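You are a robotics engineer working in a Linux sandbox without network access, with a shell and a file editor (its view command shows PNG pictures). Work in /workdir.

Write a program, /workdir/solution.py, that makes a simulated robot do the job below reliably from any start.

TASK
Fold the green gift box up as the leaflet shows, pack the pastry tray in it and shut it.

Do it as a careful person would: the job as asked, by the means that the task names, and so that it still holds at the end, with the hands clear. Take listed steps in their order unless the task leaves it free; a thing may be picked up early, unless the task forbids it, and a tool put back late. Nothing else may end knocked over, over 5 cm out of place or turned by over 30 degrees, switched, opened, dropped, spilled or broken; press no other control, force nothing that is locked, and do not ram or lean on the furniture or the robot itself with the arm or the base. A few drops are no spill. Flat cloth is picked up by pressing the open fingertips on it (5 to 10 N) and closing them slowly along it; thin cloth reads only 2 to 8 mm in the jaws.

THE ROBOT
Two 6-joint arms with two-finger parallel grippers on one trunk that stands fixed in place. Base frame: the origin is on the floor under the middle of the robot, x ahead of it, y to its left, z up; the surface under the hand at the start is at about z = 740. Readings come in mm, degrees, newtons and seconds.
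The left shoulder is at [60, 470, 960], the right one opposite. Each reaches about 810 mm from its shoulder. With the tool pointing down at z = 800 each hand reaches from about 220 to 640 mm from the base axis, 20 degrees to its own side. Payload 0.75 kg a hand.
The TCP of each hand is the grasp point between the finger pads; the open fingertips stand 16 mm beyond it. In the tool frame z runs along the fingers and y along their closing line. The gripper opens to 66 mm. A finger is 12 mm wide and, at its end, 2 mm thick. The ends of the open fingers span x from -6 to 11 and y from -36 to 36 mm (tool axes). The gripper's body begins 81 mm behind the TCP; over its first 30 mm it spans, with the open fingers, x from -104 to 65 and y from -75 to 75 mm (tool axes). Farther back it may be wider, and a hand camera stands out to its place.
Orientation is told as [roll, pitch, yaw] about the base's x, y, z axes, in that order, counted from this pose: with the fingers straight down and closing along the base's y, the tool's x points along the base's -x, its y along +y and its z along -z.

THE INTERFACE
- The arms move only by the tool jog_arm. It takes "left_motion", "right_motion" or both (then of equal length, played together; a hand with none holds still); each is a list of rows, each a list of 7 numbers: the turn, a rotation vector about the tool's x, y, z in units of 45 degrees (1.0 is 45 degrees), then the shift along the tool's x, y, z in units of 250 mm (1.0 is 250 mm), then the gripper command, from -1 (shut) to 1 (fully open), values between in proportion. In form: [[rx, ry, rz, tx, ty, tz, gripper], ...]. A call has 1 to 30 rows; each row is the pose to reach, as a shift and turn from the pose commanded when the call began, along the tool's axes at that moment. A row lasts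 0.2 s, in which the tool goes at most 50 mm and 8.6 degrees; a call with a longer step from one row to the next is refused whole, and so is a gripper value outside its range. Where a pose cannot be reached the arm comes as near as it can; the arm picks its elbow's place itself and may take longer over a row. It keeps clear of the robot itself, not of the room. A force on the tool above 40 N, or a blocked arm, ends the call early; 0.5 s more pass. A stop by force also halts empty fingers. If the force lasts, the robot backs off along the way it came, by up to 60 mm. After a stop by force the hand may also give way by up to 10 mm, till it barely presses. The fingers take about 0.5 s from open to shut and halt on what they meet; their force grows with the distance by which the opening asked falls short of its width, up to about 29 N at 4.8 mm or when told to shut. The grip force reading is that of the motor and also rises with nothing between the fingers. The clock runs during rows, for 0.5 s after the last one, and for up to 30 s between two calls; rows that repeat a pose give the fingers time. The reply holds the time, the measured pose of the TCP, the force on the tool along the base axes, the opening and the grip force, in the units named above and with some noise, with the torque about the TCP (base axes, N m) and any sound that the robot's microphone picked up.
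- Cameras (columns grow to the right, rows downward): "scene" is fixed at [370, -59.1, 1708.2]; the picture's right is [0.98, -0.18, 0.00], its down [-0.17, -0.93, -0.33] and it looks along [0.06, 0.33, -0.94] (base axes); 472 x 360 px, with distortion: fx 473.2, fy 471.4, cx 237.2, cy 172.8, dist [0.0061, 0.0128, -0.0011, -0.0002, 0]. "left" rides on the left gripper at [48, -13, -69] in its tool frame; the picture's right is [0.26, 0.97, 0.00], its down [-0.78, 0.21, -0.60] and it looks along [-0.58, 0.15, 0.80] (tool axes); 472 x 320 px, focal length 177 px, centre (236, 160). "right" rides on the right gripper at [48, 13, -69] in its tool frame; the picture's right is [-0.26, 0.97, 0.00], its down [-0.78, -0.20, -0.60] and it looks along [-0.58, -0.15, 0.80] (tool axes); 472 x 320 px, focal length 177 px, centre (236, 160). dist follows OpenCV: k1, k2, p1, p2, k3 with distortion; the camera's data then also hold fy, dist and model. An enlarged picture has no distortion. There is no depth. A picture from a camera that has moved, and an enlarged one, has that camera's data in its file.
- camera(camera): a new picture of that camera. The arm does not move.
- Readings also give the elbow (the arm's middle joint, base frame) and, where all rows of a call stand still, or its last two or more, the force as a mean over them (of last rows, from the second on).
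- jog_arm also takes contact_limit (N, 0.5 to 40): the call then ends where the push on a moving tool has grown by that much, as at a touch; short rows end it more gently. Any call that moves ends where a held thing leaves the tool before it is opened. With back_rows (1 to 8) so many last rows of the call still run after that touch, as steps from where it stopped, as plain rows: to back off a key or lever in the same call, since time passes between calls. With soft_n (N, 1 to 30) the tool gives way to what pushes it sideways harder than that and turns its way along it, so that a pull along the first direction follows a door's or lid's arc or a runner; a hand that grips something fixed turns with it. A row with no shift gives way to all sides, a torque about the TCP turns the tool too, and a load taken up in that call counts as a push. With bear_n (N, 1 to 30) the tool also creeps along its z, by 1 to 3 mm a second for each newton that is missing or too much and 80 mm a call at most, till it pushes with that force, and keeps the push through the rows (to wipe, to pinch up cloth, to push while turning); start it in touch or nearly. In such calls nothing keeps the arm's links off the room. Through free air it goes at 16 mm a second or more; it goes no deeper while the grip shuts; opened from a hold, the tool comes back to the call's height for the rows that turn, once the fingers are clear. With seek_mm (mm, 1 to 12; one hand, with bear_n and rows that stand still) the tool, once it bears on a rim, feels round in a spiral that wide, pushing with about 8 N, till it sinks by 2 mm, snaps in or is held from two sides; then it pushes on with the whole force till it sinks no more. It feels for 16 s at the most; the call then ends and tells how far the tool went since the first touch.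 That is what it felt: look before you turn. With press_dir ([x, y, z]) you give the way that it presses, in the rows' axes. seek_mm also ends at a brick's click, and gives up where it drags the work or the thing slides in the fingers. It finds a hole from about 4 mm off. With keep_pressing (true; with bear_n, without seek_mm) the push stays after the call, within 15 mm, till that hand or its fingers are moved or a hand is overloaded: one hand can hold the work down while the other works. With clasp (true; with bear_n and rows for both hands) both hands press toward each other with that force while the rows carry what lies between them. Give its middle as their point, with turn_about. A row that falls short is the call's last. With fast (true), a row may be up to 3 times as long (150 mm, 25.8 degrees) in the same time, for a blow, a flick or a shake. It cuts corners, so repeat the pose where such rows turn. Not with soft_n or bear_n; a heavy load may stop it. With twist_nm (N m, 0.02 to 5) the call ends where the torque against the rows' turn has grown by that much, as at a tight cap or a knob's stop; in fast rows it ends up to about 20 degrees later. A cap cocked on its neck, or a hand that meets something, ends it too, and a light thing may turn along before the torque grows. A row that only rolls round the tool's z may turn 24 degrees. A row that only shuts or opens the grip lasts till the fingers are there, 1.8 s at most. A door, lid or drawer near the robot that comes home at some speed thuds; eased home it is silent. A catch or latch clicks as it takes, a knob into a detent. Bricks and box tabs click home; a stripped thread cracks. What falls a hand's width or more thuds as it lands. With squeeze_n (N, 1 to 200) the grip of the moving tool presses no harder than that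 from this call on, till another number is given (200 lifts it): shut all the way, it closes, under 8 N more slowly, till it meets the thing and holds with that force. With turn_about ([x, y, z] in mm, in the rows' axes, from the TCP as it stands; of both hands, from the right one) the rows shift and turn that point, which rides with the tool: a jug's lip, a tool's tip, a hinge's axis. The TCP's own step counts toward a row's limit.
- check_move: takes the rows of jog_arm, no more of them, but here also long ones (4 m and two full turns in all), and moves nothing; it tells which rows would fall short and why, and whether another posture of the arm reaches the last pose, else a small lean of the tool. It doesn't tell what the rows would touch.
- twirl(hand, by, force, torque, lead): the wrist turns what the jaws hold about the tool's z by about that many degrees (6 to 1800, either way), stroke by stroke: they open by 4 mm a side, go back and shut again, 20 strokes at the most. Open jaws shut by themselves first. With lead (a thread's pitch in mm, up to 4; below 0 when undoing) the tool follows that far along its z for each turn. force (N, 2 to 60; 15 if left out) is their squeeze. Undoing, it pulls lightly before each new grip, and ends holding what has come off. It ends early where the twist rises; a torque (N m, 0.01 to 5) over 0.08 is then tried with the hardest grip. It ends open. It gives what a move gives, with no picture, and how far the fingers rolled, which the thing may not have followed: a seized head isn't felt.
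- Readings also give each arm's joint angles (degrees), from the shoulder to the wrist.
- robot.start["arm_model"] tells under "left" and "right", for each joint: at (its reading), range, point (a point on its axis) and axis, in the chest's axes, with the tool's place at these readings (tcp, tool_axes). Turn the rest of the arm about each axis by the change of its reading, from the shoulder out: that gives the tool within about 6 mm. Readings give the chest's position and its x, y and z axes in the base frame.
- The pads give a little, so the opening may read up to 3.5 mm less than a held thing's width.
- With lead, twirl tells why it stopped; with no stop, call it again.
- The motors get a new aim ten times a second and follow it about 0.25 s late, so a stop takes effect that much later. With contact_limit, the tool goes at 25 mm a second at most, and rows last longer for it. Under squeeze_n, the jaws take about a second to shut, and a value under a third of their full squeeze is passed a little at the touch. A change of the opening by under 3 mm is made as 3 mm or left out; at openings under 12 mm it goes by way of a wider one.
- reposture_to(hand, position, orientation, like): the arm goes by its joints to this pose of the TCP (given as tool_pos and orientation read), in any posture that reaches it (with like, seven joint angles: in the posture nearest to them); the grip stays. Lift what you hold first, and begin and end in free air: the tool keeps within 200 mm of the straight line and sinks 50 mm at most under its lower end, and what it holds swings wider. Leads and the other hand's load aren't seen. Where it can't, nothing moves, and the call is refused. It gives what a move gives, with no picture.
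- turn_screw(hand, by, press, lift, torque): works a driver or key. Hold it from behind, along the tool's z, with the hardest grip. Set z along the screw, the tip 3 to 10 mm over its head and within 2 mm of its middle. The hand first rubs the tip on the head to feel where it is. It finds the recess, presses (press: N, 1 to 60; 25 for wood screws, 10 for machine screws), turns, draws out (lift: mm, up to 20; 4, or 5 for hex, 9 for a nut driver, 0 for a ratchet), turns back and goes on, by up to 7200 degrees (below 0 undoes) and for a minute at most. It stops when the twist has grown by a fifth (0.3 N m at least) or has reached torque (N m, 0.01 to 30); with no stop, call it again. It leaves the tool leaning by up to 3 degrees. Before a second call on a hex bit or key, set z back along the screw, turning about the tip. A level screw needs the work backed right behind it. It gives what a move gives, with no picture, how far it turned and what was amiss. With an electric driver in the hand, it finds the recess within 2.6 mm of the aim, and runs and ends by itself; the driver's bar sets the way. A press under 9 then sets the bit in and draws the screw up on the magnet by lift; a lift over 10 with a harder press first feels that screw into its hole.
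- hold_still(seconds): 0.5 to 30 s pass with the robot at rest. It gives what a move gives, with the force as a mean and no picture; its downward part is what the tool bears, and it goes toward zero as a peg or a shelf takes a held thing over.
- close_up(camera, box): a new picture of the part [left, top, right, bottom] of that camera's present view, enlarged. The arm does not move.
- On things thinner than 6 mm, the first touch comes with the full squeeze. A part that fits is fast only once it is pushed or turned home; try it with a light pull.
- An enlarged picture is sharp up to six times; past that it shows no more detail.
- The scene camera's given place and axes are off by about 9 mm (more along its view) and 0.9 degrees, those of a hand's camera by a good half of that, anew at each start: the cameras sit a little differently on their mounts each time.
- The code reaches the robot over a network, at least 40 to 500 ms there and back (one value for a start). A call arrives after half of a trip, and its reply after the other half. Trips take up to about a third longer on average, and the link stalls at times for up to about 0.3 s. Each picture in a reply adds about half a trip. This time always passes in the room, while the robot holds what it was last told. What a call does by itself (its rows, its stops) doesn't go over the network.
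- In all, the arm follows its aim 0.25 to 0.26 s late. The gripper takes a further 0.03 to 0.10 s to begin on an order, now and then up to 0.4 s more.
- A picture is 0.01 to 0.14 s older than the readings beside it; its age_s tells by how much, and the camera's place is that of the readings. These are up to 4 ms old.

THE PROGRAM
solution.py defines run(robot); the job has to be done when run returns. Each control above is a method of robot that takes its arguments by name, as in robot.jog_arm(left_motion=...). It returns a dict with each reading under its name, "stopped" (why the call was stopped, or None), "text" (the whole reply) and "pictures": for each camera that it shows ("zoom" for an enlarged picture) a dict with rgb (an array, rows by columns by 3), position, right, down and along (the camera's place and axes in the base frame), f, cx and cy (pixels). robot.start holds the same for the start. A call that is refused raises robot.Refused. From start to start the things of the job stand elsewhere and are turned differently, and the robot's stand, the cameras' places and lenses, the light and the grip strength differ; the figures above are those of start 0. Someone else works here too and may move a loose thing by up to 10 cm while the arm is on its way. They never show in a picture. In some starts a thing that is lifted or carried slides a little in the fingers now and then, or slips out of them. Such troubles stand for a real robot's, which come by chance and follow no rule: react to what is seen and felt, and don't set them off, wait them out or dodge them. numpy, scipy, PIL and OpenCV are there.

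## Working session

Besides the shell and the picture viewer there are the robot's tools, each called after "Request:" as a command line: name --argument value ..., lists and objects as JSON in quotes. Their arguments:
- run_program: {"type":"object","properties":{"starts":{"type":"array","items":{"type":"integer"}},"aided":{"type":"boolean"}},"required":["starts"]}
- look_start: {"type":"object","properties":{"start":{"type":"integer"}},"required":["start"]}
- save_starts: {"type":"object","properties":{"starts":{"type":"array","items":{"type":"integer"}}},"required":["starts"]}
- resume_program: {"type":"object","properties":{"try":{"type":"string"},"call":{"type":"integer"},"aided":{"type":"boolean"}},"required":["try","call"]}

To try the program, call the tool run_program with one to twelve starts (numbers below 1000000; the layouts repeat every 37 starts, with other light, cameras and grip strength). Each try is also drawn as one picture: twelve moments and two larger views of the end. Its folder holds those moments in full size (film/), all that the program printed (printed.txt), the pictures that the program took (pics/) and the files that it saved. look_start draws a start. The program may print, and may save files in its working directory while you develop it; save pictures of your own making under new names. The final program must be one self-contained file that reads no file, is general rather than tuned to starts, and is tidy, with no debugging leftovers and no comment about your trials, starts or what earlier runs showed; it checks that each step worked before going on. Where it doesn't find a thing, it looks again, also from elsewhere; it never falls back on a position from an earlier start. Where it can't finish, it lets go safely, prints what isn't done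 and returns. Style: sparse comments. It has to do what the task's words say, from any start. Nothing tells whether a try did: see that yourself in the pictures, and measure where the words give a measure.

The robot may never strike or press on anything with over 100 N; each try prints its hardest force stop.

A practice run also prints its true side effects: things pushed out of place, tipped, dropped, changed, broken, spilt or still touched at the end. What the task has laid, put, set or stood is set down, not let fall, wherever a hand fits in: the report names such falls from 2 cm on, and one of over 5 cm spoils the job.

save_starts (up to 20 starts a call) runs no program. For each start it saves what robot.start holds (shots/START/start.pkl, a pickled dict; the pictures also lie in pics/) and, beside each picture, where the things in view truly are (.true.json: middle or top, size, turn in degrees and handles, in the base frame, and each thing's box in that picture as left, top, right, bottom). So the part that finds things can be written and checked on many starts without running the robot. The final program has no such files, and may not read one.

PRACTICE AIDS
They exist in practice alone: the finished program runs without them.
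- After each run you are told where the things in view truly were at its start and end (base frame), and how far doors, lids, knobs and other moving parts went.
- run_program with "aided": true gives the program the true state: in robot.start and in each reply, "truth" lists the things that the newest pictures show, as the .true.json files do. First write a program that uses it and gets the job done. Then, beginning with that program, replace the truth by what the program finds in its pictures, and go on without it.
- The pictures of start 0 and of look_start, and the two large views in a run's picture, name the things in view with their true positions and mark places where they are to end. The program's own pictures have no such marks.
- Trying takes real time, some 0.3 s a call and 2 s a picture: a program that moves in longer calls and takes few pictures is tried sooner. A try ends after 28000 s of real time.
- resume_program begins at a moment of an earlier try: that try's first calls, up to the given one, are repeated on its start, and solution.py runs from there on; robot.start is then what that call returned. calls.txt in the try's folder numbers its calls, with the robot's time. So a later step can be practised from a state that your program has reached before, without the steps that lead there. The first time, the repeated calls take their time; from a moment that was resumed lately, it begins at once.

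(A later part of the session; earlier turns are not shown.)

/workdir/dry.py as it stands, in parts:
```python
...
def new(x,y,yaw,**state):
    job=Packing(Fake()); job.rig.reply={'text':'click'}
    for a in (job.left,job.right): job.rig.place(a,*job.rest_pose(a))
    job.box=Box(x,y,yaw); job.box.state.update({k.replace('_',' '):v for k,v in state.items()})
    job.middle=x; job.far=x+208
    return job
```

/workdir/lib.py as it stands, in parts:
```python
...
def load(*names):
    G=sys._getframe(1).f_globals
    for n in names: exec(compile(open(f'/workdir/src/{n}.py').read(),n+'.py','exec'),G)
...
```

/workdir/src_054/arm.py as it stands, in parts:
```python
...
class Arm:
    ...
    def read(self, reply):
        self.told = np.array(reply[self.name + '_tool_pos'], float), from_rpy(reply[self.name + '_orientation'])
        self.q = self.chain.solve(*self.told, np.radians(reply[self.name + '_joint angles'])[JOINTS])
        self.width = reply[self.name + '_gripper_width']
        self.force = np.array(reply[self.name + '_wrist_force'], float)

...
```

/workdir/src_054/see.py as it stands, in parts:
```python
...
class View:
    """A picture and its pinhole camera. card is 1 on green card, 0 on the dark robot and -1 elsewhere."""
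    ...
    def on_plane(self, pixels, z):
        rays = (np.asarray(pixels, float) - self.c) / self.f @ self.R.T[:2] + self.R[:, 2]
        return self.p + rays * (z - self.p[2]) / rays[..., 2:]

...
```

View /workdir/v/a.png

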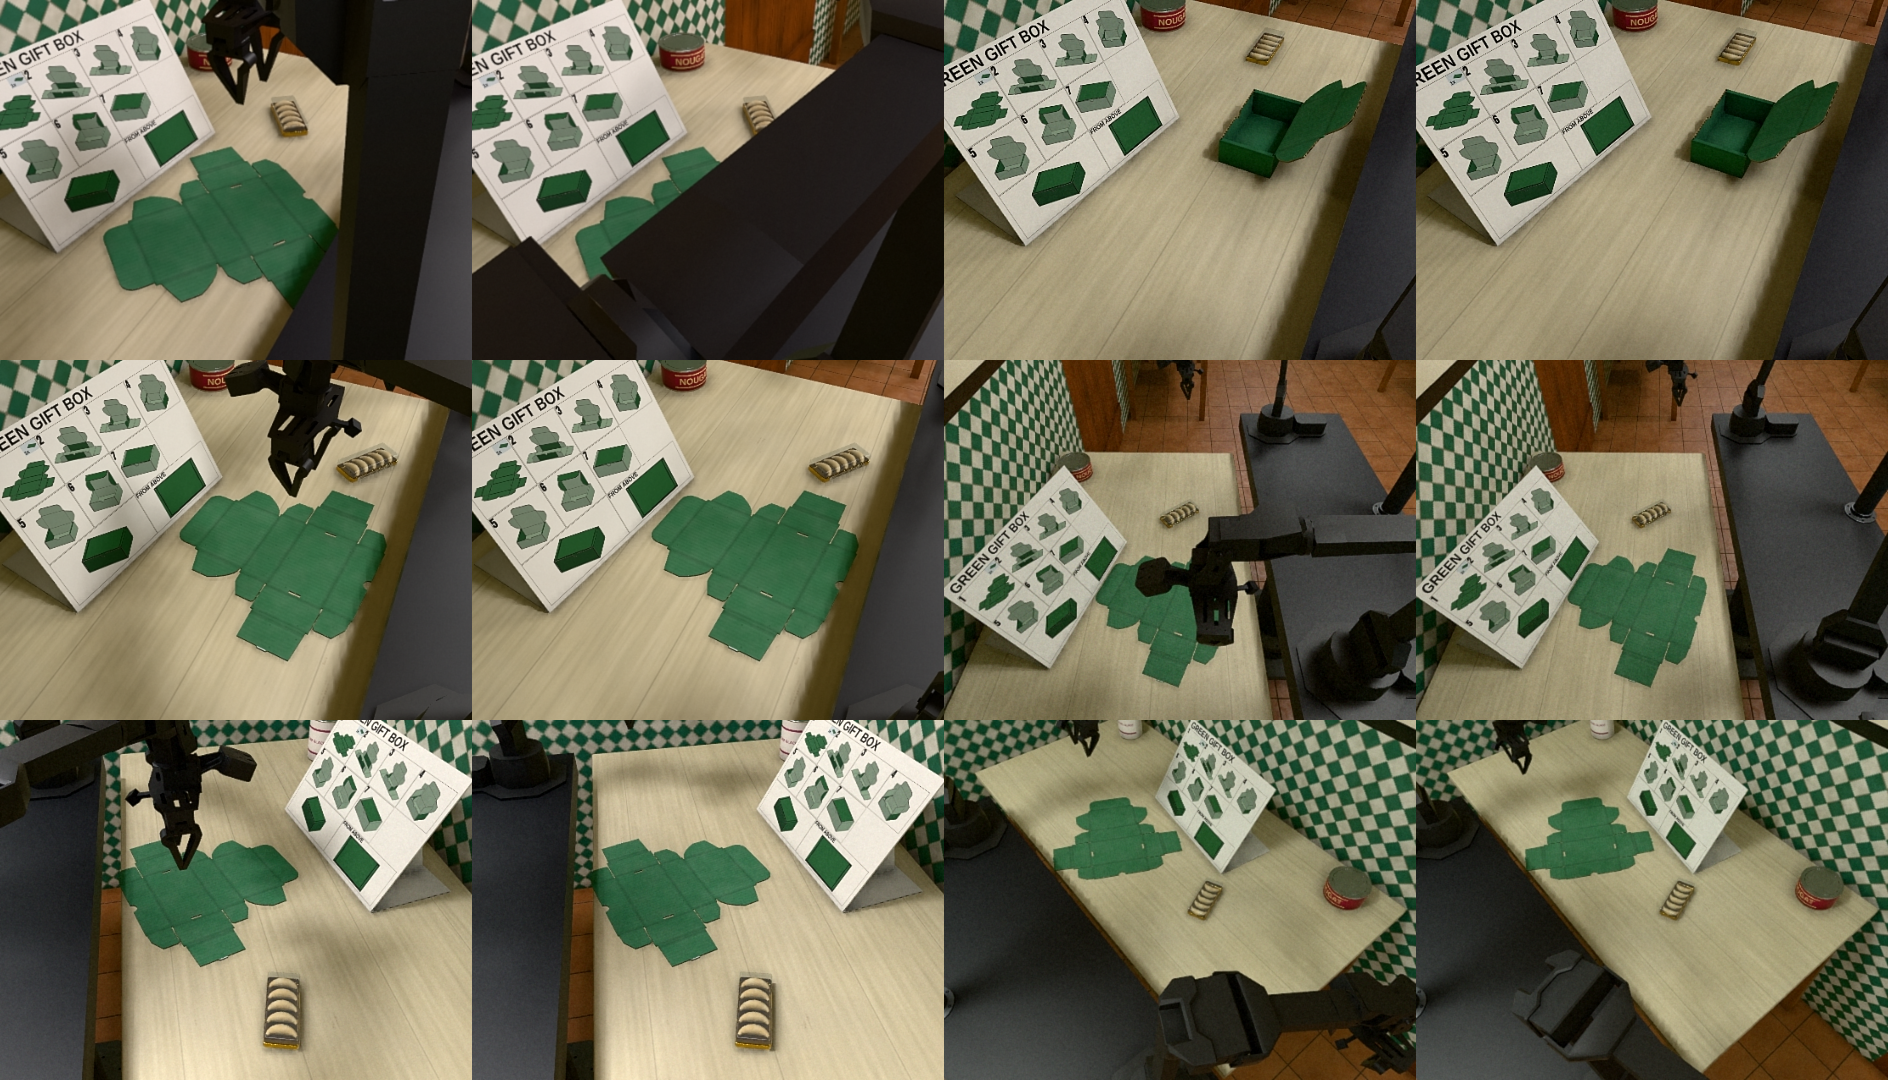

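Request:
save_starts --starts '[2000,2001,2002,2003,2004,2005,2006,2007,2008,2009,2010,2011,2012,2013,2014,2015,2016,2017,2018,2019]'

```text
shots/2000: start.pkl, pics/000_scene.true.json, pics/000_right.true.json, pics/000_left.true.json
shots/2001: start.pkl, pics/000_scene.true.json, pics/000_right.true.json, pics/000_left.true.json
shots/2002: start.pkl, pics/000_scene.true.json, pics/000_right.true.json, pics/000_left.true.json
shots/2003: start.pkl, pics/000_scene.true.json, pics/000_right.true.json, pics/000_left.true.json
shots/2004: start.pkl, pics/000_scene.true.json, pics/000_right.true.json, pics/000_left.true.json
shots/2005: start.pkl, pics/000_scene.true.json, pics/000_right.true.json, pics/000_left.true.json
shots/2006: start.pkl, pics/000_scene.true.json, pics/000_right.true.json, pics/000_left.true.json
shots/2007: start.pkl, pics/000_scene.true.json, pics/000_right.true.json, pics/000_left.true.json
shots/2008: start.pkl, pics/000_scene.true.json, pics/000_right.true.json, pics/000_left.true.json
shots/2009: start.pkl, pics/000_scene.true.json, pics/000_right.true.json, pics/000_left.true.json
shots/2010: start.pkl, pics/000_scene.true.json, pics/000_right.true.json, pics/000_left.true.json
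shots/2011: start.pkl, pics/000_scene.true.json, pics/000_right.true.json, pics/000_left.true.json
shots/2012: start.pkl, pics/000_scene.true.json, pics/000_right.true.json, pics/000_left.true.json
shots/2013: start.pkl, pics/000_scene.true.json, pics/000_right.true.json, pics/000_left.true.json
shots/2014: start.pkl, pics/000_scene.true.json, pics/000_right.true.json, pics/000_left.true.json
shots/2015: start.pkl, pics/000_scene.true.json, pics/000_right.true.json, pics/000_left.true.json
shots/2016: start.pkl, pics/000_scene.true.json, pics/000_right.true.json, pics/000_left.true.json
shots/2017: start.pkl, pics/000_scene.true.json, pics/000_right.true.json, pics/000_left.true.json
shots/2018: start.pkl, pics/000_scene.true.json, pics/000_right.true.json, pics/000_left.true.json
shots/2019: start.pkl, pics/000_scene.true.json, pics/000_right.true.json, pics/000_left.true.json
```

```bash
cd /workdir && cat src/fold1.py src/fold2.py
```

```text
WALL, LID, TUCK = 55.0, 99.7, 48.7
LID_NEAR = [378, 0, 180]


class Crease:
    """A crease: a point on it, the way in which its panel lies when flat and the way in which it folds."""

    def __init__(self, origin, out, up):
        self.origin, self.out, self.up = origin, out, up

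    def along(self, angle):
        return np.cos(np.radians(angle)) * self.out + np.sin(np.radians(angle)) * self.up

    def at(self, radius, angle, under=0.0):
        return self.origin + radius * self.along(angle) - under * self.along(angle + 90)

    def angle_of(self, place, under=0.0):
        out, up = np.array([self.out, self.up]) @ (place - self.origin)
        return (np.degrees(np.arctan2(up, out) + under / np.hypot(out, up)) + 90) % 360 - 90

    def hand(self, lean):
        """Tool axes that lean outward and close across a level crease."""
        return hand_axes(self.along(90 - lean), self.along(-lean) * np.sign(self.out[1]))

    def finger(self, place, lean, width=OPEN):
        """The goal that brings the inner edge of the outer fingertip to the place."""
        return place - width / 2 * self.along(-lean), self.hand(lean), width


class Walls(Carrying):
    """Raising the front and back walls. Card springs back, so each is folded far past its place."""

    def crease(self, name, across=0):
        """The crease of that panel, this far along it from the box's middle line."""
        parent, at, axis, _ = PANELS[name]
        R, t = self.box.frames()[parent]
        return Crease(t + R @ (at + across * np.abs(axis)), R @ np.cross(UP, axis), R[:, 2])

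    def demand(self, name, least):
        if self.box.state[name] < least:
            raise Failed(f'the {name} panel stands at only {self.box.state[name]:.0f} degrees')

    def hold(self, holder, spot, R, worker, goal, height):
        """Press the holder's fingertips on a spot of the box while the worker takes its place."""
        self.approach({holder: (self.box.at(*spot) + 15 * UP, R, 0), worker: goal}, height)
        self.rig.move({holder: [(self.box.at(*spot) + overhang(R) * UP,), (None, None, None, -14 * UP)]}, speed=40)
        say(self, 'holding', holder)
        if abs(holder.pose()[0][2] - holder.aim()[0][2]) > 7:
            raise Failed('the holding hand is not on the box')

    def unhold(self, holder, aside=0):
        tip, R = holder.aim()
        tip = tip - 70 * R[:, 2]
        self.rig.move({holder: [(None, None, None, FREE), (tip,), (tip + aside * holder.side * Y,)]})

    def pry(self, worker, crease, length, angle, press=8, heft=3):
        """Slide a finger along the table against the flat panel's edge, lift the edge by friction and let go."""
        edge = lambda a, gap=0: crease.finger(crease.at(length + gap, a, 0.9), 10)
        force = lambda a, lift: -(press + min(self.retries, 2)) * crease.along(a) + lift * crease.along(a + 90)
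        self.rig.move({worker: [edge(8, 8)]})
        self.rig.move({worker: [edge(0, 6), (None, None, None, -10 * UP), (*edge(0), force(0, -3), 0.8)]}, speed=30)
        say(self, 'bearing', worker)
        length -= 1 + 1.3 * np.clip((worker.aim()[0] - worker.pose()[0]) @ crease.out, -3, 6)
        self.rig.move({worker: [(*edge(0), force(0, -3), 0.3), (*edge(0), force(0, 0), 0.3), (*edge(3), force(3, heft / 3), 0.6)]
                       + [(*edge(a), force(a, heft)) for a in np.linspace(10, angle, 4)]}, speed=80, rest=1)
        say(self, 'pried', worker)
        self.rig.move({worker: [(*edge(angle - 10, 18), FREE)]})

    def overbend(self, arm, goal, angle_of, target):
        """Fold on till the hand's place tells the target angle, and wait there for the crease to set."""
        aim = target
        for _ in range(4):
            self.rig.move({arm: [goal(aim)]}, speed=30, rest=3)
            short = target - angle_of()
            if short < 1.5:
                break
            aim = min(aim + short, aim + 6, target + 12)
        self.rig.take(self.robot.hold_still(seconds=4))
        say(self, 'held %.0f %.0f' % (aim, angle_of()), arm)

    def raise_front(self):
        worker, holder = self.right, self.left
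        ears = [side + ' front ear' for side in SIDES]
        self.loosen(['front'], *([ear] for ear in ears))
        if self.box.state['front'] > 83:
            return
        self.bring_box([self.middle, 0, 90])
        crease = self.crease('front', -28)
        self.hold(holder, (16, -28, CARD), crease.hand(-33), worker, crease.finger(crease.at(75, 0) + 25 * UP, 10), 90)
        crease = self.crease('front', -28)
        if self.box.state['front'] < 7:
            self.pry(worker, crease, WALL, 46)
            self.box.state['front'] = 12
        self.rig.move({worker: [(crease.at(75, 25), crease.hand(40), 0)]}, rest=1)
        self.look([worker, holder], ['front'])
        self.demand('front', 6)
        crease = self.crease('front', -28)
        goal = lambda a: (crease.at(np.interp(a, [20, 70], [52, 44]), a, 3.3), None, None,
                          np.interp(a, [0, 20, 130, 150], [1, 3, 5, 10]) * crease.along(a + 90))
        self.rig.move({worker: [(crease.at(64, 0) + UP, crease.hand(40)), (crease.at(52, 0),)]}, speed=40)
        self.rig.move({worker: [goal(a) for a in np.linspace(8, 135, 9)]}, speed=60)
        self.box.state.update(dict.fromkeys(ears, -26), front=88)
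        self.overbend(worker, goal, lambda: crease.angle_of(worker.pose()[0], 3.3), 153)
        self.rig.move({worker: [goal(130), goal(110), (goal(85)[0], None, None, FREE), (crease.at(110, 45),)]}, speed=80, rest=1)
        self.look([worker, holder], ['front'] + ears, 10, [[ear] for ear in ears])
        self.demand('front', 82)
        self.unhold(holder)

    def raise_back(self):
        worker, holder = self.left, self.right
        self.loosen(['back', 'lid'], ['lid', 'tuck'], *([side + ' back ear'] for side in SIDES))
        if self.box.state['back'] > 82 and self.box.state['lid'] < -25:
            return
        self.bring_box([self.middle, 0, 90])
        state = self.box.state
        if state['back'] < 8 and state['lid'] < 8:
            self.lift_tuck()
            self.curl_lid()
        else:
            back, lid = self.crease('back'), state['back'] + state['lid']
            tip = back.at(WALL, state['back']) + 170 * back.along(lid)
            self.hold(holder, (-3, 0, CARD), back.hand(-22), worker, (tip, back.hand(min(90 - lid, 55)), OPEN), 200)
        self.look([worker, holder], ['back', 'lid', 'tuck'])
        self.demand('back', 8)
        self.fold_back()

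    def lift_tuck(self):
        worker, holder = self.left, self.right
        crease = self.crease('tuck')
        if self.box.state['tuck'] < 7:
            self.hold(holder, (146, 0, CARD), hand_axes(leaning(-112, 40), Y), worker, crease.finger(crease.at(60, 0) + 25 * UP, 10), 75)
            self.pry(worker, self.crease('tuck'), TUCK, 38, press=9)
            self.box.state['tuck'] = 12
            self.rig.move({worker: [crease.finger(crease.at(70, 25), 50, 40)]}, rest=1)
            self.unhold(holder)
        self.hold(holder, (-3, 0, CARD), crease.hand(-22), worker, crease.finger(crease.at(70, 25), 50, 40), 70)
        self.look([worker], ['tuck'])
        self.demand('tuck', 6)

    def curl_lid(self):
        """Pinch the tuck and swing it up, so that the lid stays clear of the table."""
        worker = self.left
        back, tuck = self.crease('back'), self.crease('tuck')
        on_tuck = lambda wall, lid, flap, depth: back.at(WALL, wall) + LID * back.along(lid) + (TUCK - depth) * back.along(flap)
        self.rig.move({worker: [tuck.finger(tuck.at(TUCK + 9, 0) + UP, 50, 40), tuck.finger(tuck.at(TUCK - 6, 0) + UP / 2, 50, 40)]}, speed=40)
        self.rig.move({worker: [back.finger(on_tuck(*pose) - 2 * UP, 50, 40) for pose in [(0, 0, 14, 8), (4, 10, 26, 14), (9, 24, 40, 22)]]
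                       + [(on_tuck(9, 24, 40, 22), None, 0)]}, speed=60, rest=2)
        say(self, 'tuck pinched', worker)
        goal = lambda wall, lid, flap: (on_tuck(wall, lid, flap, 22), back.hand(90 - flap))
        self.rig.move({worker: [goal(22, 42, 48), goal(40, 66, 62), goal(60, 90, 75)]}, speed=100, rest=6)
        self.rig.move({worker: [goal(42, 66, 60), goal(22, 38, 42), (None, None, OPEN)]}, speed=100, rest=2)
        self.box.state.update({'back': 22, 'lid': 14, 'tuck': 6})

    def fold_back(self):
        """Pinch the lid and push it along, which folds the back wall over and bends the lid back."""
        worker, holder = self.left, self.right
        back = self.crease('back')
        on_lid = lambda wall, lid, depth: back.at(WALL, wall) + depth * back.along(lid)
        wall0, lid0 = min(self.box.state['back'], 89), self.box.state['back'] + self.box.state['lid']
        self.rig.move({worker: [(on_lid(wall0, lid0, 84), back.hand(90 - lid0)), (None, None, None, None, 0.4), (None, None, 0)]}, speed=80, rest=2)
        say(self, 'pinched', worker)

        def goal(wall):
            lid = np.interp(wall, [wall0, 90, 155], [lid0, 55, 71])
            return on_lid(wall, lid, 84), back.hand(90 - lid), 0, -np.interp(wall, [23, 70, 130, 150], [1, 5, 5, 10]) * back.along(lid)

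        self.rig.move({worker: [goal(a) for a in np.linspace(wall0, 128, 8)[1:]]}, speed=50)
        ears = [side + ' back ear' for side in SIDES]
        self.box.state.update(dict.fromkeys(ears, -34), back=88, lid=-38)
        self.unhold(holder, 70)
        self.rig.move({worker: [goal(140)]}, speed=40)
        self.overbend(worker, goal, lambda: back.angle_of(worker.pose()[0] + 84 * worker.pose()[1][:, 2]), 160)
        self.rig.move({worker: [goal(130), goal(110), (on_lid(96, 78, 84), back.hand(12), 0, FREE)]}, speed=60, rest=3)
        self.rig.move({worker: [(on_lid(90, 60, 84), back.hand(30)), (None, None, 40), (on_lid(90, 60, 175),)]}, speed=90, rest=1)
        self.look([worker, holder], ['front', 'back', 'lid', 'tuck'] + ears, 10, [[ear] for ear in ears])
        self.demand('back', 79)
        self.withdraw(worker, holder, height=200)
class Sides(Walls):
    """Folding in the ears and rolling the side walls over them, with the lid toward the robot."""

    def crew(self, side):
        """The hand that works on this side of the box, and the one that holds the box."""
        return (self.right, self.left) if side == 'left' else (self.left, self.right)

    def outward(self, side):
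        return SIDES[side] * self.box.axes()[:, 1]

    def ear_goal(self, side, wall, angle):
        crease = self.crease(f'{side} {wall} ear', 68.5 if wall == 'back' else -68.5)
        out, forth = (0.45, 0.22) if wall == 'front' else (0.58, 0.45)
        back = UP + np.interp(angle, [20, 110], [1, out]) * self.outward(side) + np.interp(angle, [70, 130], [0, forth]) * crease.up
        R, push = hand_axes(back, Y), crease.along(angle + 90)
        tip = crease.at(38, angle, CARD / 2 + overhang(R, push))
        return point(*tip[:2], np.interp(angle, [60, 150], [18, 10])), R, 0, 1.3 * push * (angle > -10)

    def fold_ears(self, side):
        worker, holder = self.crew(side)
        self.bring_box(LID_NEAR)
        walls = [wall for wall in ('front', 'back') if self.box.state[f'{side} {wall} ear'] < 65]
        for wall in walls:
            name = f'{side} {wall} ear'
            start = lambda: self.ear_goal(side, wall, min(self.box.state[name], 0) - 20)[:2]
            behind = lambda: start()[0] - 28 * self.crease(name).up
            outside = behind() + 45 * self.outward(side) + 15 * UP, start()[1], 0
            if wall == walls[0]:
                self.hold(holder, (-12, -40 * SIDES[side], CARD), self.crease(side + ' outer').hand(-20), worker, outside, 85)
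            self.rig.move({worker: [outside, (behind(),), start()]}, speed=90)
            self.rig.move({worker: [self.ear_goal(side, wall, a) for a in (0, 20, 40, 60, 80, 100, 120, 135, 148)]}, speed=60, rest=15)
            say(self, 'swept', worker)
            tip, R = self.ear_goal(side, wall, 60)[:2]
            self.rig.move({worker: [self.ear_goal(side, wall, a) for a in (130, 110, 90)]
                           + [(tip, R, 0, FREE), (tip + 45 * self.outward(side) + 20 * UP,)]}, speed=80)
            self.box.state[name] = 85
        ears = [side + ' front ear', side + ' back ear']
        self.look([worker, holder], ['front', 'back', 'lid'] + ears, scans=[[ear] for ear in ears])
        for ear in ears:
            self.demand(ear, 65)
        if walls:
            self.unhold(holder)

    def square_walls(self, side):
        """Bear on both ears and draw them together, which sets the front and back walls upright."""
        worker = self.crew(side)[0]
        u = self.box.axes()[:, 0]
        R = hand_axes(UP + self.outward(side), u * SIDES[side])
        tip, outside = self.box.at(0, 70 * SIDES[side], 51), self.box.at(0, 130 * SIDES[side], 75)
        self.rig.move({worker: [(outside, R, OPEN), (tip + 20 * UP,)]})
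        self.rig.move({worker: [(tip,), (None, None, None, -6 * UP), (None, None, 38, None, 1.2)]}, speed=50, rest=5)
        say(self, 'squared', worker)
        self.rig.move({worker: [(tip + 20 * UP, None, None, FREE), (outside,)]})

    def lock_side(self, side):
        worker, holder = self.crew(side)
        self.loosen([side + ' outer', side + ' top'])
        self.bring_box(LID_NEAR)
        clicks = self.rig.clicks
        if not (self.box.standing(side) and side in self.clicked):
            self.clicked = [other for other in self.clicked if other != side]
            self.lift_side(side)
            self.roll_over(side)
            self.seat_tab(side)
        self.press_rim(side)
        if self.rig.clicks > clicks:
            self.clicked.append(side)
        self.withdraw(worker, holder)
        self.look([], ['front', 'back', 'lid'], scans=[[side + ' outer', side + ' top']])
        self.demand(side + ' outer', 90)
        if side not in self.clicked and self.retries < 2:
            raise Failed(f'the {side} wall did not click home')

    def check_sides(self):
        self.inspect()
        for side in SIDES:
            if not self.box.standing(side):
                self.lock_side(side)
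                raise Failed(f'the {side} wall had sprung open')

    def lift_side(self, side):
        """Hold the box and raise the side panels' edge enough for a finger to get under it."""
        worker, holder = self.crew(side)
        outer = self.crease(side + ' outer', -18)
        ready = outer.finger(outer.at(125, 0) + 40 * UP, 10)
        self.hold(holder, (-12, -28 * SIDES[side], CARD), outer.hand(-20), worker, ready, 85)
        if self.box.state[side + ' outer'] < 10:
            if not self.box.fixed('front'):
                self.square_walls(side)
                self.rig.move({worker: [ready]})
            if self.box.state[side + ' top'] < 4:
                top = self.crease(side + ' top', -18)
                top.origin += 3.4 * top.out
                self.pry(worker, top, 56.1, 55, heft=1)
                self.box.state[side + ' top'] = 8
        outer = self.crease(side + ' outer')
        self.rig.move({worker: [(outer.at(135, 0) + 25 * UP, outer.hand(50), 0)]}, rest=1)
        self.look([worker], ['front', 'back', side + ' top'], 5)
        self.demand(side + ' top', 3.5)

    def roll_over(self, side):
        """Scoop the side panels up, fold them between the fingers and pinch the tabs over the base."""
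        worker, holder = self.crew(side)
        outer = self.crease(side + ' outer')

        def goal(wall, fold, radius, lean=None, width=None):
            inner = outer.at(55.1, wall) + 6.8 * outer.along(wall + fold / 2) + radius * outer.along(wall + fold)
            inner -= CARD / 2 * outer.along(wall + fold + 90)
            if lean is None:
                gap = outer.at(55.1 - radius, wall, CARD / 2) - inner
                lean, width = -np.degrees(np.arctan2(gap @ UP, gap @ outer.out)), np.linalg.norm(gap)
            tip = inner + (width / 2 + 2 * (fold < 80)) * outer.along(-lean)
            return tip, outer.hand(lean), width, -np.interp(fold, [90, 130], [0, 4]) * UP

        self.rig.move({worker: [(outer.at(124, 0) + UP,), (outer.at(107, 0) + UP / 2,)]}, speed=40)
        stages = [(0, 18, 45, 50, 0), (12, 25, 38, 50, 0), (30, 35, 33, 52, 25), (50, 50, 34, 55, 48), (65, 70, 35, 55, 58),
                  (80, 90, 35, 52, 58), (90, 110, 37), (90, 130, 42), (90, 148, 47)]
        self.rig.move({worker: [goal(*stage) for stage in stages]}, speed=50)
        say(self, 'rolled', worker)
        self.unhold(holder, 30)
        self.rig.move({worker: [goal(90, 160, 47), (outer.at(11, 90, -3.4), outer.hand(-4), 0, -6 * UP)]}, speed=30, rest=4)
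        say(self, 'pinched', worker)
        if worker.width > 13:
            self.rig.move({worker: [(None, None, None, -18 * UP)]}, rest=5)
            say(self, 'pinched down', worker)

    def seat_tab(self, side):
        """Stroke the pinched wall down with a light grip, so that its tabs stay at their slots."""
        worker, holder = self.crew(side)
        outer = self.crease(side + ' outer')
        self.rig.move({worker: [(worker.pose()[0], outer.hand(-7), None, -6 * UP)]}, rest=2, squeeze_n=7)
        self.rig.move({worker: [(None, None, None, -22 * UP)]}, rest=2)
        say(self, 'borne', worker)
        tip = worker.pose()[0]
        self.rig.move({worker: [(tip, None, None, -6 * UP), (None, None, 20, FREE), (None, None, None, None, 0.4),
                                (point(*tip[:2], 14),), (None, None, OPEN)]}, speed=40, rest=2, squeeze_n=200)
        tip = point(*(tip + 12 * outer.out)[:2], 24)
        self.rig.move({worker: [(tip, outer.hand(0)), (tip + 58 * UP,)]}, speed=80, rest=1)
        self.box.state.update({f'{side} {name}': 90 for name in ('outer', 'top', 'front ear', 'back ear')}, front=89, back=89)

    def press_rim(self, side):
        """Press the rolled wall's top down, which sinks the tabs into their slots."""
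        worker, holder = self.crew(side)
        rim, R = lambda: self.box.at(0, 84.5 * SIDES[side], 57), self.crease(side + ' outer').hand(0)
        self.rig.travel({worker: (rim() + 12 * self.outward(side) + 25 * UP, R, OPEN)}, 80, 1)
        self.look([worker, holder], ['front', 'back', 'lid'], scans=[[side + ' outer', side + ' top']])
        self.demand(side + ' outer', 90)
        self.rig.move({worker: [(rim() + 12 * UP, None, 0)]}, rest=1)
        self.rig.move({worker: [(rim(),)] + 2 * [(None, None, None, -19 * UP), (None, None, None, -4 * UP)]}, speed=40)
        say(self, 'pressed', worker)
        self.rig.move({worker: [(None, None, None, FREE), (rim() + 30 * UP,)]})
```

```bash
cd /workdir && cat src/fold3.py src/fing.py
```

```text
class Packing(Sides):
    """Putting the tray in, folding the lid's flaps and shutting it."""

    def tray_is_in(self):
        """Look down into the box: the tray has to hide its floor and none of its rim."""
        arm = self.right
        self.rig.travel({arm: (self.box.at(0, 50, 135), hand_axes(UP, self.box.axes()[:, 0]), OPEN)}, 200, 2)
        self.look([arm], ['lid', 'tuck'])
        view = self.eyes.hand(arm)
        self.withdraw(arm, height=200)
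        card = lambda us, vs, height: view.sample(view.green, view.project([[self.box.at(u, v, height) for u in us] for v in vs])) > 0.1
        floor = card(range(-12, 21, 4), range(-40, 41, 5), 22).mean()
        rim = min(card(range(-40, 41, 4), sign * np.array([81, 84, 87]), 57).any(0).mean() for sign in (1, -1))
        out('   floor %.2f rim %.2f' % (floor, rim))
        return floor < 0.4 and rim > 0.7

    def pack_tray(self):
        arm = self.right
        self.bring_box(LID_NEAR)
        if self.retries:
            if self.tray_is_in():
                return
            self.search_tray()
        self.pick_tray()
        start, (u, v, _) = arm.aim()[0], self.box.axes().T
        over = lambda aside, lift: (self.box.at(2, aside, self.grip_height + CARD + lift),
                                    hand_axes(UP, self.box.axes()[:, 0] * np.sign(u @ arm.aim()[1][:, 1])))
        way = [] if (start - over(0, 0)[0]) @ v > 185 else [(start + 55 * UP,), over(195, 70)]
        self.rig.move({arm: way + [over(195, 18)]}, rest=2)
        self.look([], ['lid'])
        held = arm.pose()[0]
        place = find_tray(self.eyes.hand(arm), held[:2] - 25, held[:2] + 25, held[2] - self.grip_height + 14)
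        if arm.width < 47:
            raise Failed('the tray has left the fingers')
        slid = 0 if place is None else (place[:2] - held[:2]) @ v[:2]
        say(self, 'over box %.1f' % slid, arm)
        self.rig.move({arm: [over(180, 70), over(-slid, 70), (*over(-slid, 62), None, None, 0.4), (*over(-slid, 15), None, None, 0.8)]})
        self.put_tray(over(-slid, 0)[0], 63)
        if not self.tray_is_in():
            raise Failed('the tray does not lie in the box')

    def oblique(self, along, across, side, lean):
        """Tool axes for a hand that comes along a panel and leans to this side of the box."""
        R = hand_axes(along + lean * self.outward(side), across)
        return R if R[:, 0] @ self.outward(side) > 0 else R * [-1, -1, 1]

    def wing_goal(self, side, angle):
        crease = self.crease(side + ' wing', 165)
        R = hand_axes(UP - SIDES[side] * Y + np.interp(angle, [0, 130], [-0.27, 0.15]) * X, Y)
        push = crease.along(angle + 90)
        return crease.at(36, angle, CARD / 2 + overhang(R, push)), R, 0, 1.5 * push * (angle > 0)

    def fold_wing(self, side):
        """One hand pinches the lid, the other sweeps the wing."""
        worker, holder = self.crew(side)
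        name, other = side + ' wing', 'left' if side == 'right' else 'right'
        self.loosen([name])
        self.bring_box(LID_NEAR)

        def grip(angle, out=0):
            lid = self.crease('lid', -25 * SIDES[side])
            R = self.oblique(lid.along(angle), lid.along(angle + 90), other, 0.4)
            return lid.at(86, angle) - out * R[:, 2], R

        self.approach({holder: (*grip(self.box.state['lid'], 85), 50)}, 200)
        rest = self.box.state['lid']
        self.rig.move({holder: [grip(rest), (None, None, None, None, 0.4), (None, None, 0), (None, None, None, None, 0.4),
                                grip((rest - 15) / 2), grip(-15)]}, speed=70)
        self.box.state['lid'] = -15
        tip, R = self.wing_goal(side, -25)[:2]
        self.rig.travel({worker: (tip + 45 * self.outward(side) + 15 * UP, R, 0)}, 130, 1)
        self.look([worker], ['lid'], 4)
        self.rig.move({worker: [self.wing_goal(side, a) for a in (-25, 0, 20, 40, 60, 80, 100, 120, 135)]}, speed=60)
        crease = self.crease(name, 165)
        self.overbend(worker, lambda a: self.wing_goal(side, a), lambda: crease.angle_of(worker.pose()[0], 5), 149)
        tip, R = self.wing_goal(side, 60)[:2]
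        self.rig.move({worker: [self.wing_goal(side, a) for a in (130, 110, 90)]
                       + [(tip, R, 0, FREE), (tip + 45 * self.outward(side) + 20 * UP,)]}, speed=80)
        self.rig.move({holder: [grip(-27), (None, None, 50), grip(-27, 85)]}, speed=80)
        self.box.state.update({name: 92, 'lid': -30})
        self.withdraw(worker, holder, height=200)
        self.look([], ['lid', 'tuck'], scans=[[name]])
        self.demand(name, 75)

    def hold_rim(self, goal):
        self.hold(self.left, (0, -86, 57), self.crease('right outer').hand(38), self.right, goal, 200)

    def fold_tuck(self):
        worker, holder = self.right, self.left
        self.bring_box(LID_NEAR)

        def goal(angle, tuck, out=0):
            lid = self.crease('lid', -20)
            R = self.oblique(lid.along(angle + tuck), lid.along(angle + tuck + 90), 'left', np.interp(tuck, [0, 80], [0.45, 0.9]))
            return lid.at(LID, angle) + 25 * lid.along(angle + tuck) - out * R[:, 2], R

        lid, tuck = self.box.state['lid'], self.box.state['tuck']
        self.hold_rim((*goal(lid, tuck, 55), 40))
        self.rig.move({worker: [goal(lid, tuck), (None, None, None, None, 0.4), (None, None, 0), (None, None, None, None, 0.4)]
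                       + [goal(*pose) for pose in np.linspace((lid, tuck), (-32, 115), 7)]}, speed=60, rest=20)
        say(self, 'tuck bent', worker, holder)
        self.rig.move({worker: [goal(-30, 90), goal(-28, 70), (None, None, 40), goal(-28, 70, 60)]}, speed=80, rest=1)
        self.box.state.update({'lid': -30, 'tuck': 65})
        self.look([worker, holder], ['lid', 'tuck'], 10)
        self.demand('tuck', 50)
        self.unhold(holder)

    def shut_lid(self):
        """Bring the lid over with one finger while the other keeps the tuck bent till it is inside the front wall."""
        worker, holder = self.right, self.left
        self.bring_box(LID_NEAR)

        def goal(angle, depth, lean=0, width=OPEN, tuck=None):
            lid, push = self.crease('lid'), 0
            rear = lid.at(LID - depth, angle, CARD / 2)
            if tuck:
                front = lid.at(LID, angle) + depth * lid.along(angle + tuck) - CARD / 2 * lid.along(angle + tuck + 90)
                lean, width, push = angle - 90 + tuck / 2, np.linalg.norm(front - rear), np.interp(tuck, [65, 110], [0, 3.5])
            R = self.oblique(lid.along(lean), lid.along(lean + 90), 'left', np.interp(lean, [-25, 25], [0.45, 0.85]))
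            return rear + width / 2 * lid.along(lean + 90) + 2.6 * lid.along(lean), R, width, -push * lid.along(lean)

        rest = min(self.box.state['lid'], 25)
        tip, R = goal(rest - 6, 20, -15)[:2]
        self.hold_rim((tip - 85 * R[:, 2], R, OPEN))
        opening = [goal(a, 20, np.interp(a, [-30, 10], [-15, -25])) for a in np.linspace(rest - 6, 28, 5)]
        self.rig.move({worker: opening + [goal(a, depth, tuck=tuck) for a, depth, tuck in [
            (32, 30, 65), (36, 32, 90), (42, 33, 114), (52, 33, 114)]]}, speed=50)
        say(self, 'half shut', worker)
        self.rig.move({worker: [goal(60, 32, tuck=114), goal(68, 29, tuck=110)]}, speed=40)
        say(self, 'tuck in', worker)
        self.rig.move({worker: [goal(70, 27, 0, 45), goal(80, 22, 0, 50), goal(90, 18, 0, 50), (None, None, None, -8 * UP)]}, speed=40, rest=20)
        say(self, 'pressed', worker, holder)
        self.rig.move({worker: [(None, None, None, FREE), (worker.aim()[0] + 60 * UP,)]}, speed=40)
        self.unhold(holder)
        self.withdraw(worker, holder)
        self.box.state.update({'lid': 88, 'tuck': 90})
        self.inspect()
        self.demand('lid', 81)
        self.demand('tuck', 78)
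MOUNT = {side: (np.array([48.5, -13.0 * s, -69.0]),
                Rotation.from_matrix(np.array([[0.256 * s, 0.967, 0], [-0.7755, 0.205 * s, -0.597],
                                               [-0.577, 0.153 * s, 0.802]]).T).as_matrix())
         for side, s in SIDES.items()}
FINGER = np.array([[14.5, 6.0, 0.0], [8.4, 0.0, 16.4], [-1.8, 0.0, 16.4], [-8.5, 0.0, 0.0]])


def finger_points(width, sign):
    return (FINGER + [0, width / 2, 0]) * [1, sign, 1]


def finger_corners(view, hand, width, sign):
    """Pixels of the two corners of one fingertip in its own hand's camera, or None."""
    guess = view.project(finger_points(width, sign), MOUNT[hand])
    shade = np.log(cv2.GaussianBlur(view.rgb[..., 1], (0, 0), 0.6) + 10)
    share = np.linspace(0.15, 0.85, 12)[:, None]
    sides = []
    for a, b in zip(guess, guess[1:]):
        normal = unit(b - a) @ [[0, 1], [-1, 0]] * sign
        sides.append((a + share * (b - a), normal))
    shifts = np.mgrid[-24:25, -24:25].reshape(2, -1).T[:, None]
    contrast = sum(np.minimum(view.sample(shade, shifts + points + 3 * normal)
                              - view.sample(shade, shifts + points - 3 * normal), 0.8).mean(1) for points, normal in sides)
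    if contrast.max() < 1.2:
        return None
    lines, steps = [], np.arange(-5, 5.1, 0.25)
    for points, normal in sides:
        points = points + shifts[contrast.argmax()]
        for _ in range(2):
            profile = view.sample(view.rgb[..., 1], points[:, None] + steps[:, None] * normal)
            low, high = profile[:, :5].mean(1, keepdims=True), profile[:, -5:].mean(1, keepdims=True)
            gap = 5.125 - 0.25 * np.clip((profile - low) / np.maximum(high - low, 1), 0, 1).sum(1)
            index = np.arange(len(gap)) - 5.5
            slope = np.median((gap[6:] - gap[:6]) / 6)
            points = points + (np.median(gap - slope * index) + slope * index)[:, None] * normal
        lines.append(np.cross([*points[0], 1], [*points[-1], 1]))
    corners = np.array([np.cross(a, b) for a, b in zip(lines, lines[1:])])
    corners = corners[:, :2] / corners[:, 2:]
    return corners if np.linalg.norm(np.diff(corners - guess[1:3], axis=0)) < 4.5 else None
```

Request:
save_starts --starts '[2020,2021,2022,2023,2024,2025,2026,2027,2028,2029,2030,2031,2032,2033,2034,2035,2036,2037,2038,2039]'

```text
shots/2020: start.pkl, pics/000_scene.true.json, pics/000_right.true.json, pics/000_left.true.json
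shots/2021: start.pkl, pics/000_scene.true.json, pics/000_right.true.json, pics/000_left.true.json
shots/2022: start.pkl, pics/000_scene.true.json, pics/000_right.true.json, pics/000_left.true.json
shots/2023: start.pkl, pics/000_scene.true.json, pics/000_right.true.json, pics/000_left.true.json
shots/2024: start.pkl, pics/000_scene.true.json, pics/000_right.true.json, pics/000_left.true.json
shots/2025: start.pkl, pics/000_scene.true.json, pics/000_right.true.json, pics/000_left.true.json
shots/2026: start.pkl, pics/000_scene.true.json, pics/000_right.true.json, pics/000_left.true.json
shots/2027: start.pkl, pics/000_scene.true.json, pics/000_right.true.json, pics/000_left.true.json
shots/2028: start.pkl, pics/000_scene.true.json, pics/000_right.true.json, pics/000_left.true.json
shots/2029: start.pkl, pics/000_scene.true.json, pics/000_right.true.json, pics/000_left.true.json
shots/2030: start.pkl, pics/000_scene.true.json, pics/000_right.true.json, pics/000_left.true.json
shots/2031: start.pkl, pics/000_scene.true.json, pics/000_right.true.json, pics/000_left.true.json
shots/2032: start.pkl, pics/000_scene.true.json, pics/000_right.true.json, pics/000_left.true.json
shots/2033: start.pkl, pics/000_scene.true.json, pics/000_right.true.json, pics/000_left.true.json
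shots/2034: start.pkl, pics/000_scene.true.json, pics/000_right.true.json, pics/000_left.true.json
shots/2035: start.pkl, pics/000_scene.true.json, pics/000_right.true.json, pics/000_left.true.json
shots/2036: start.pkl, pics/000_scene.true.json, pics/000_right.true.json, pics/000_left.true.json
shots/2037: start.pkl, pics/000_scene.true.json, pics/000_right.true.json, pics/000_left.true.json
shots/2038: start.pkl, pics/000_scene.true.json, pics/000_right.true.json, pics/000_left.true.json
shots/2039: start.pkl, pics/000_scene.true.json, pics/000_right.true.json, pics/000_left.true.json
```

Request:
save_starts --starts '[2040,2041,2042,2043,2044,2045,2046,2047,2048,2049,2050,2051,2052,2053,2054,2055,2056,2057,2058,2059]'

```text
shots/2040: start.pkl, pics/000_scene.true.json, pics/000_right.true.json, pics/000_left.true.json
shots/2041: start.pkl, pics/000_scene.true.json, pics/000_right.true.json, pics/000_left.true.json
shots/2042: start.pkl, pics/000_scene.true.json, pics/000_right.true.json, pics/000_left.true.json
shots/2043: start.pkl, pics/000_scene.true.json, pics/000_right.true.json, pics/000_left.true.json
shots/2044: start.pkl, pics/000_scene.true.json, pics/000_right.true.json, pics/000_left.true.json
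shots/2045: start.pkl, pics/000_scene.true.json, pics/000_right.true.json, pics/000_left.true.json
shots/2046: start.pkl, pics/000_scene.true.json, pics/000_right.true.json, pics/000_left.true.json
shots/2047: start.pkl, pics/000_scene.true.json, pics/000_right.true.json, pics/000_left.true.json
shots/2048: start.pkl, pics/000_scene.true.json, pics/000_right.true.json, pics/000_left.true.json
shots/2049: start.pkl, pics/000_scene.true.json, pics/000_right.true.json, pics/000_left.true.json
shots/2050: start.pkl, pics/000_scene.true.json, pics/000_right.true.json, pics/000_left.true.json
shots/2051: start.pkl, pics/000_scene.true.json, pics/000_right.true.json, pics/000_left.true.json
shots/2052: start.pkl, pics/000_scene.true.json, pics/000_right.true.json, pics/000_left.true.json
shots/2053: start.pkl, pics/000_scene.true.json, pics/000_right.true.json, pics/000_left.true.json
shots/2054: start.pkl, pics/000_scene.true.json, pics/000_right.true.json, pics/000_left.true.json
shots/2055: start.pkl, pics/000_scene.true.json, pics/000_right.true.json, pics/000_left.true.json
shots/2056: start.pkl, pics/000_scene.true.json, pics/000_right.true.json, pics/000_left.true.json
shots/2057: start.pkl, pics/000_scene.true.json, pics/000_right.true.json, pics/000_left.true.json
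shots/2058: start.pkl, pics/000_scene.true.json, pics/000_right.true.json, pics/000_left.true.json
shots/2059: start.pkl, pics/000_scene.true.json, pics/000_right.true.json, pics/000_left.true.json
```

Request:
save_starts --starts '[2060,2061,2062,2063,2064,2065,2066,2067,2068,2069,2070,2071,2072,2073,2074,2075,2076,2077,2078,2079]'

```text
shots/2060: start.pkl, pics/000_scene.true.json, pics/000_right.true.json, pics/000_left.true.json
shots/2061: start.pkl, pics/000_scene.true.json, pics/000_right.true.json, pics/000_left.true.json
shots/2062: start.pkl, pics/000_scene.true.json, pics/000_right.true.json, pics/000_left.true.json
shots/2063: start.pkl, pics/000_scene.true.json, pics/000_right.true.json, pics/000_left.true.json
shots/2064: start.pkl, pics/000_scene.true.json, pics/000_right.true.json, pics/000_left.true.json
shots/2065: start.pkl, pics/000_scene.true.json, pics/000_right.true.json, pics/000_left.true.json
shots/2066: start.pkl, pics/000_scene.true.json, pics/000_right.true.json, pics/000_left.true.json
shots/2067: start.pkl, pics/000_scene.true.json, pics/000_right.true.json, pics/000_left.true.json
shots/2068: start.pkl, pics/000_scene.true.json, pics/000_right.true.json, pics/000_left.true.json
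shots/2069: start.pkl, pics/000_scene.true.json, pics/000_right.true.json, pics/000_left.true.json
shots/2070: start.pkl, pics/000_scene.true.json, pics/000_right.true.json, pics/000_left.true.json
shots/2071: start.pkl, pics/000_scene.true.json, pics/000_right.true.json, pics/000_left.true.json
shots/2072: start.pkl, pics/000_scene.true.json, pics/000_right.true.json, pics/000_left.true.json
shots/2073: start.pkl, pics/000_scene.true.json, pics/000_right.true.json, pics/000_left.true.json
shots/2074: start.pkl, pics/000_scene.true.json, pics/000_right.true.json, pics/000_left.true.json
shots/2075: start.pkl, pics/000_scene.true.json, pics/000_right.true.json, pics/000_left.true.json
shots/2076: start.pkl, pics/000_scene.true.json, pics/000_right.true.json, pics/000_left.true.json
shots/2077: start.pkl, pics/000_scene.true.json, pics/000_right.true.json, pics/000_left.true.json
shots/2078: start.pkl, pics/000_scene.true.json, pics/000_right.true.json, pics/000_left.true.json
shots/2079: start.pkl, pics/000_scene.true.json, pics/000_right.true.json, pics/000_left.true.json
```

Request:
save_starts --starts '[2080,2081,2082,2083,2084,2085,2086,2087,2088,2089,2090,2091,2092,2093,2094,2095,2096,2097,2098,2099]'

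```text
shots/2080: start.pkl, pics/000_scene.true.json, pics/000_right.true.json, pics/000_left.true.json
shots/2081: start.pkl, pics/000_scene.true.json, pics/000_right.true.json, pics/000_left.true.json
shots/2082: start.pkl, pics/000_scene.true.json, pics/000_right.true.json, pics/000_left.true.json
shots/2083: start.pkl, pics/000_scene.true.json, pics/000_right.true.json, pics/000_left.true.json
shots/2084: start.pkl, pics/000_scene.true.json, pics/000_right.true.json, pics/000_left.true.json
shots/2085: start.pkl, pics/000_scene.true.json, pics/000_right.true.json, pics/000_left.true.json
shots/2086: start.pkl, pics/000_scene.true.json, pics/000_right.true.json, pics/000_left.true.json
shots/2087: start.pkl, pics/000_scene.true.json, pics/000_right.true.json, pics/000_left.true.json
shots/2088: start.pkl, pics/000_scene.true.json, pics/000_right.true.json, pics/000_left.true.json
shots/2089: start.pkl, pics/000_scene.true.json, pics/000_right.true.json, pics/000_left.true.json
shots/2090: start.pkl, pics/000_scene.true.json, pics/000_right.true.json, pics/000_left.true.json
shots/2091: start.pkl, pics/000_scene.true.json, pics/000_right.true.json, pics/000_left.true.json
shots/2092: start.pkl, pics/000_scene.true.json, pics/000_right.true.json, pics/000_left.true.json
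shots/2093: start.pkl, pics/000_scene.true.json, pics/000_right.true.json, pics/000_left.true.json
shots/2094: start.pkl, pics/000_scene.true.json, pics/000_right.true.json, pics/000_left.true.json
shots/2095: start.pkl, pics/000_scene.true.json, pics/000_right.true.json, pics/000_left.true.json
shots/2096: start.pkl, pics/000_scene.true.json, pics/000_right.true.json, pics/000_left.true.json
shots/2097: start.pkl, pics/000_scene.true.json, pics/000_right.true.json, pics/000_left.true.json
shots/2098: start.pkl, pics/000_scene.true.json, pics/000_right.true.json, pics/000_left.true.json
shots/2099: start.pkl, pics/000_scene.true.json, pics/000_right.true.json, pics/000_left.true.json
```

```bash
cd /workdir; python3 - <<'E'
import json,glob,pickle
import numpy as np
rows=[]
for f in sorted(glob.glob('shots/2???/start.pkl')):
    p=pickle.load(open(f,'rb'))['pictures']['scene']; rows.append((f.split('/')[1],tuple(np.round(p['position'])),tuple(np.round(p['along'],2)),round(p['f'])))
for r in sorted(rows,key=lambda r:r[1][1]):
    if abs(r[1][1])>250 or r[1][2]<1640 or r[1][0]>380 or r[1][0]<-100: print(r[0],int(r[0])%37,[int(v) for v in r[1]],[float(v) for v in r[2]],r[3])
print(len(rows))
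E
```

```text
2097 25 [191, -665, 1335] [0.2, 0.79, -0.57] 471
2075 3 [-382, -551, 1745] [0.57, 0.44, -0.7] 502
2086 14 [74, -461, 2014] [0.21, 0.3, -0.93] 502
2077 5 [-20, -361, 1558] [0.43, 0.5, -0.75] 502
2057 22 [-24, -288, 1908] [0.4, 0.02, -0.92] 387
2010 12 [235, -284, 1896] [0.15, 0.29, -0.95] 469
2052 17 [141, -280, 1721] [0.24, 0.29, -0.93] 349
2023 25 [142, -255, 2036] [0.16, 0.24, -0.96] 477
2017 19 [-117, -201, 1583] [0.55, 0.38, -0.75] 502
2054 19 [-109, 29, 2034] [0.39, 0.05, -0.92] 502
2074 2 [163, 282, 1699] [0.26, -0.18, -0.95] 425
2095 23 [164, 285, 1621] [0.26, -0.27, -0.93] 446
2067 32 [-63, 298, 2044] [0.32, -0.12, -0.94] 502
2092 20 [256, 316, 1678] [0.06, -0.27, -0.96] 436
2066 31 [204, 349, 1726] [0.15, -0.23, -0.96] 433
2007 9 [117, 384, 1727] [0.28, -0.23, -0.93] 402
2032 34 [308, 426, 1676] [0.16, -0.28, -0.94] 415
2001 3 [244, 492, 1611] [0.14, -0.51, -0.85] 468
2078 6 [353, 589, 1486] [0.07, -0.64, -0.76] 420
2003 5 [276, 718, 1312] [0.15, -0.83, -0.54] 416
2004 6 [109, 833, 1691] [0.23, -0.68, -0.7] 502
2080 8 [139, 886, 1740] [0.21, -0.62, -0.75] 502
100
```

```bash
cd /workdir && python3 - <<'E'
from dry import *
from PIL import Image
import json
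ns=[2097,2075,2086,2077,2017,2092,2066,2032,2001,2078,2003,2004,2080,2095,2067,35]
W=Image.new('RGB',(472*4,360*4))
for i,n in enumerate(ns):
    W.paste(Image.fromarray(pickle.load(open(f'shots/{n}/start.pkl','rb'))['pictures']['scene']['rgb']),(472*(i%4),360*(i//4)))
W.save('v/a.png')
v=View(pickle.load(open('shots/35/start.pkl','rb'))['pictures']['scene'])
print(v.on_plane([110,165],0), v.on_plane([130,30],740), v.on_plane([300,22],740))
print(open('shots/35/pics/000_scene.true.json').read()[:200])
E
```

```text
[  32.1 1097.3    0. ] [225.9 868.9 740. ] [800.2 832.6 740. ]
{"time_s": 0.0, "things": [{"name": "green gift box", "centre": [334.0, 82.0, 741.0], "size": [176.0, 103.0, 3.0], "yaw": -73.0, "tilt": 0, "foot_top_z": [740.0, 743.0], "box": [143, 146, 221, 208]}, 
```

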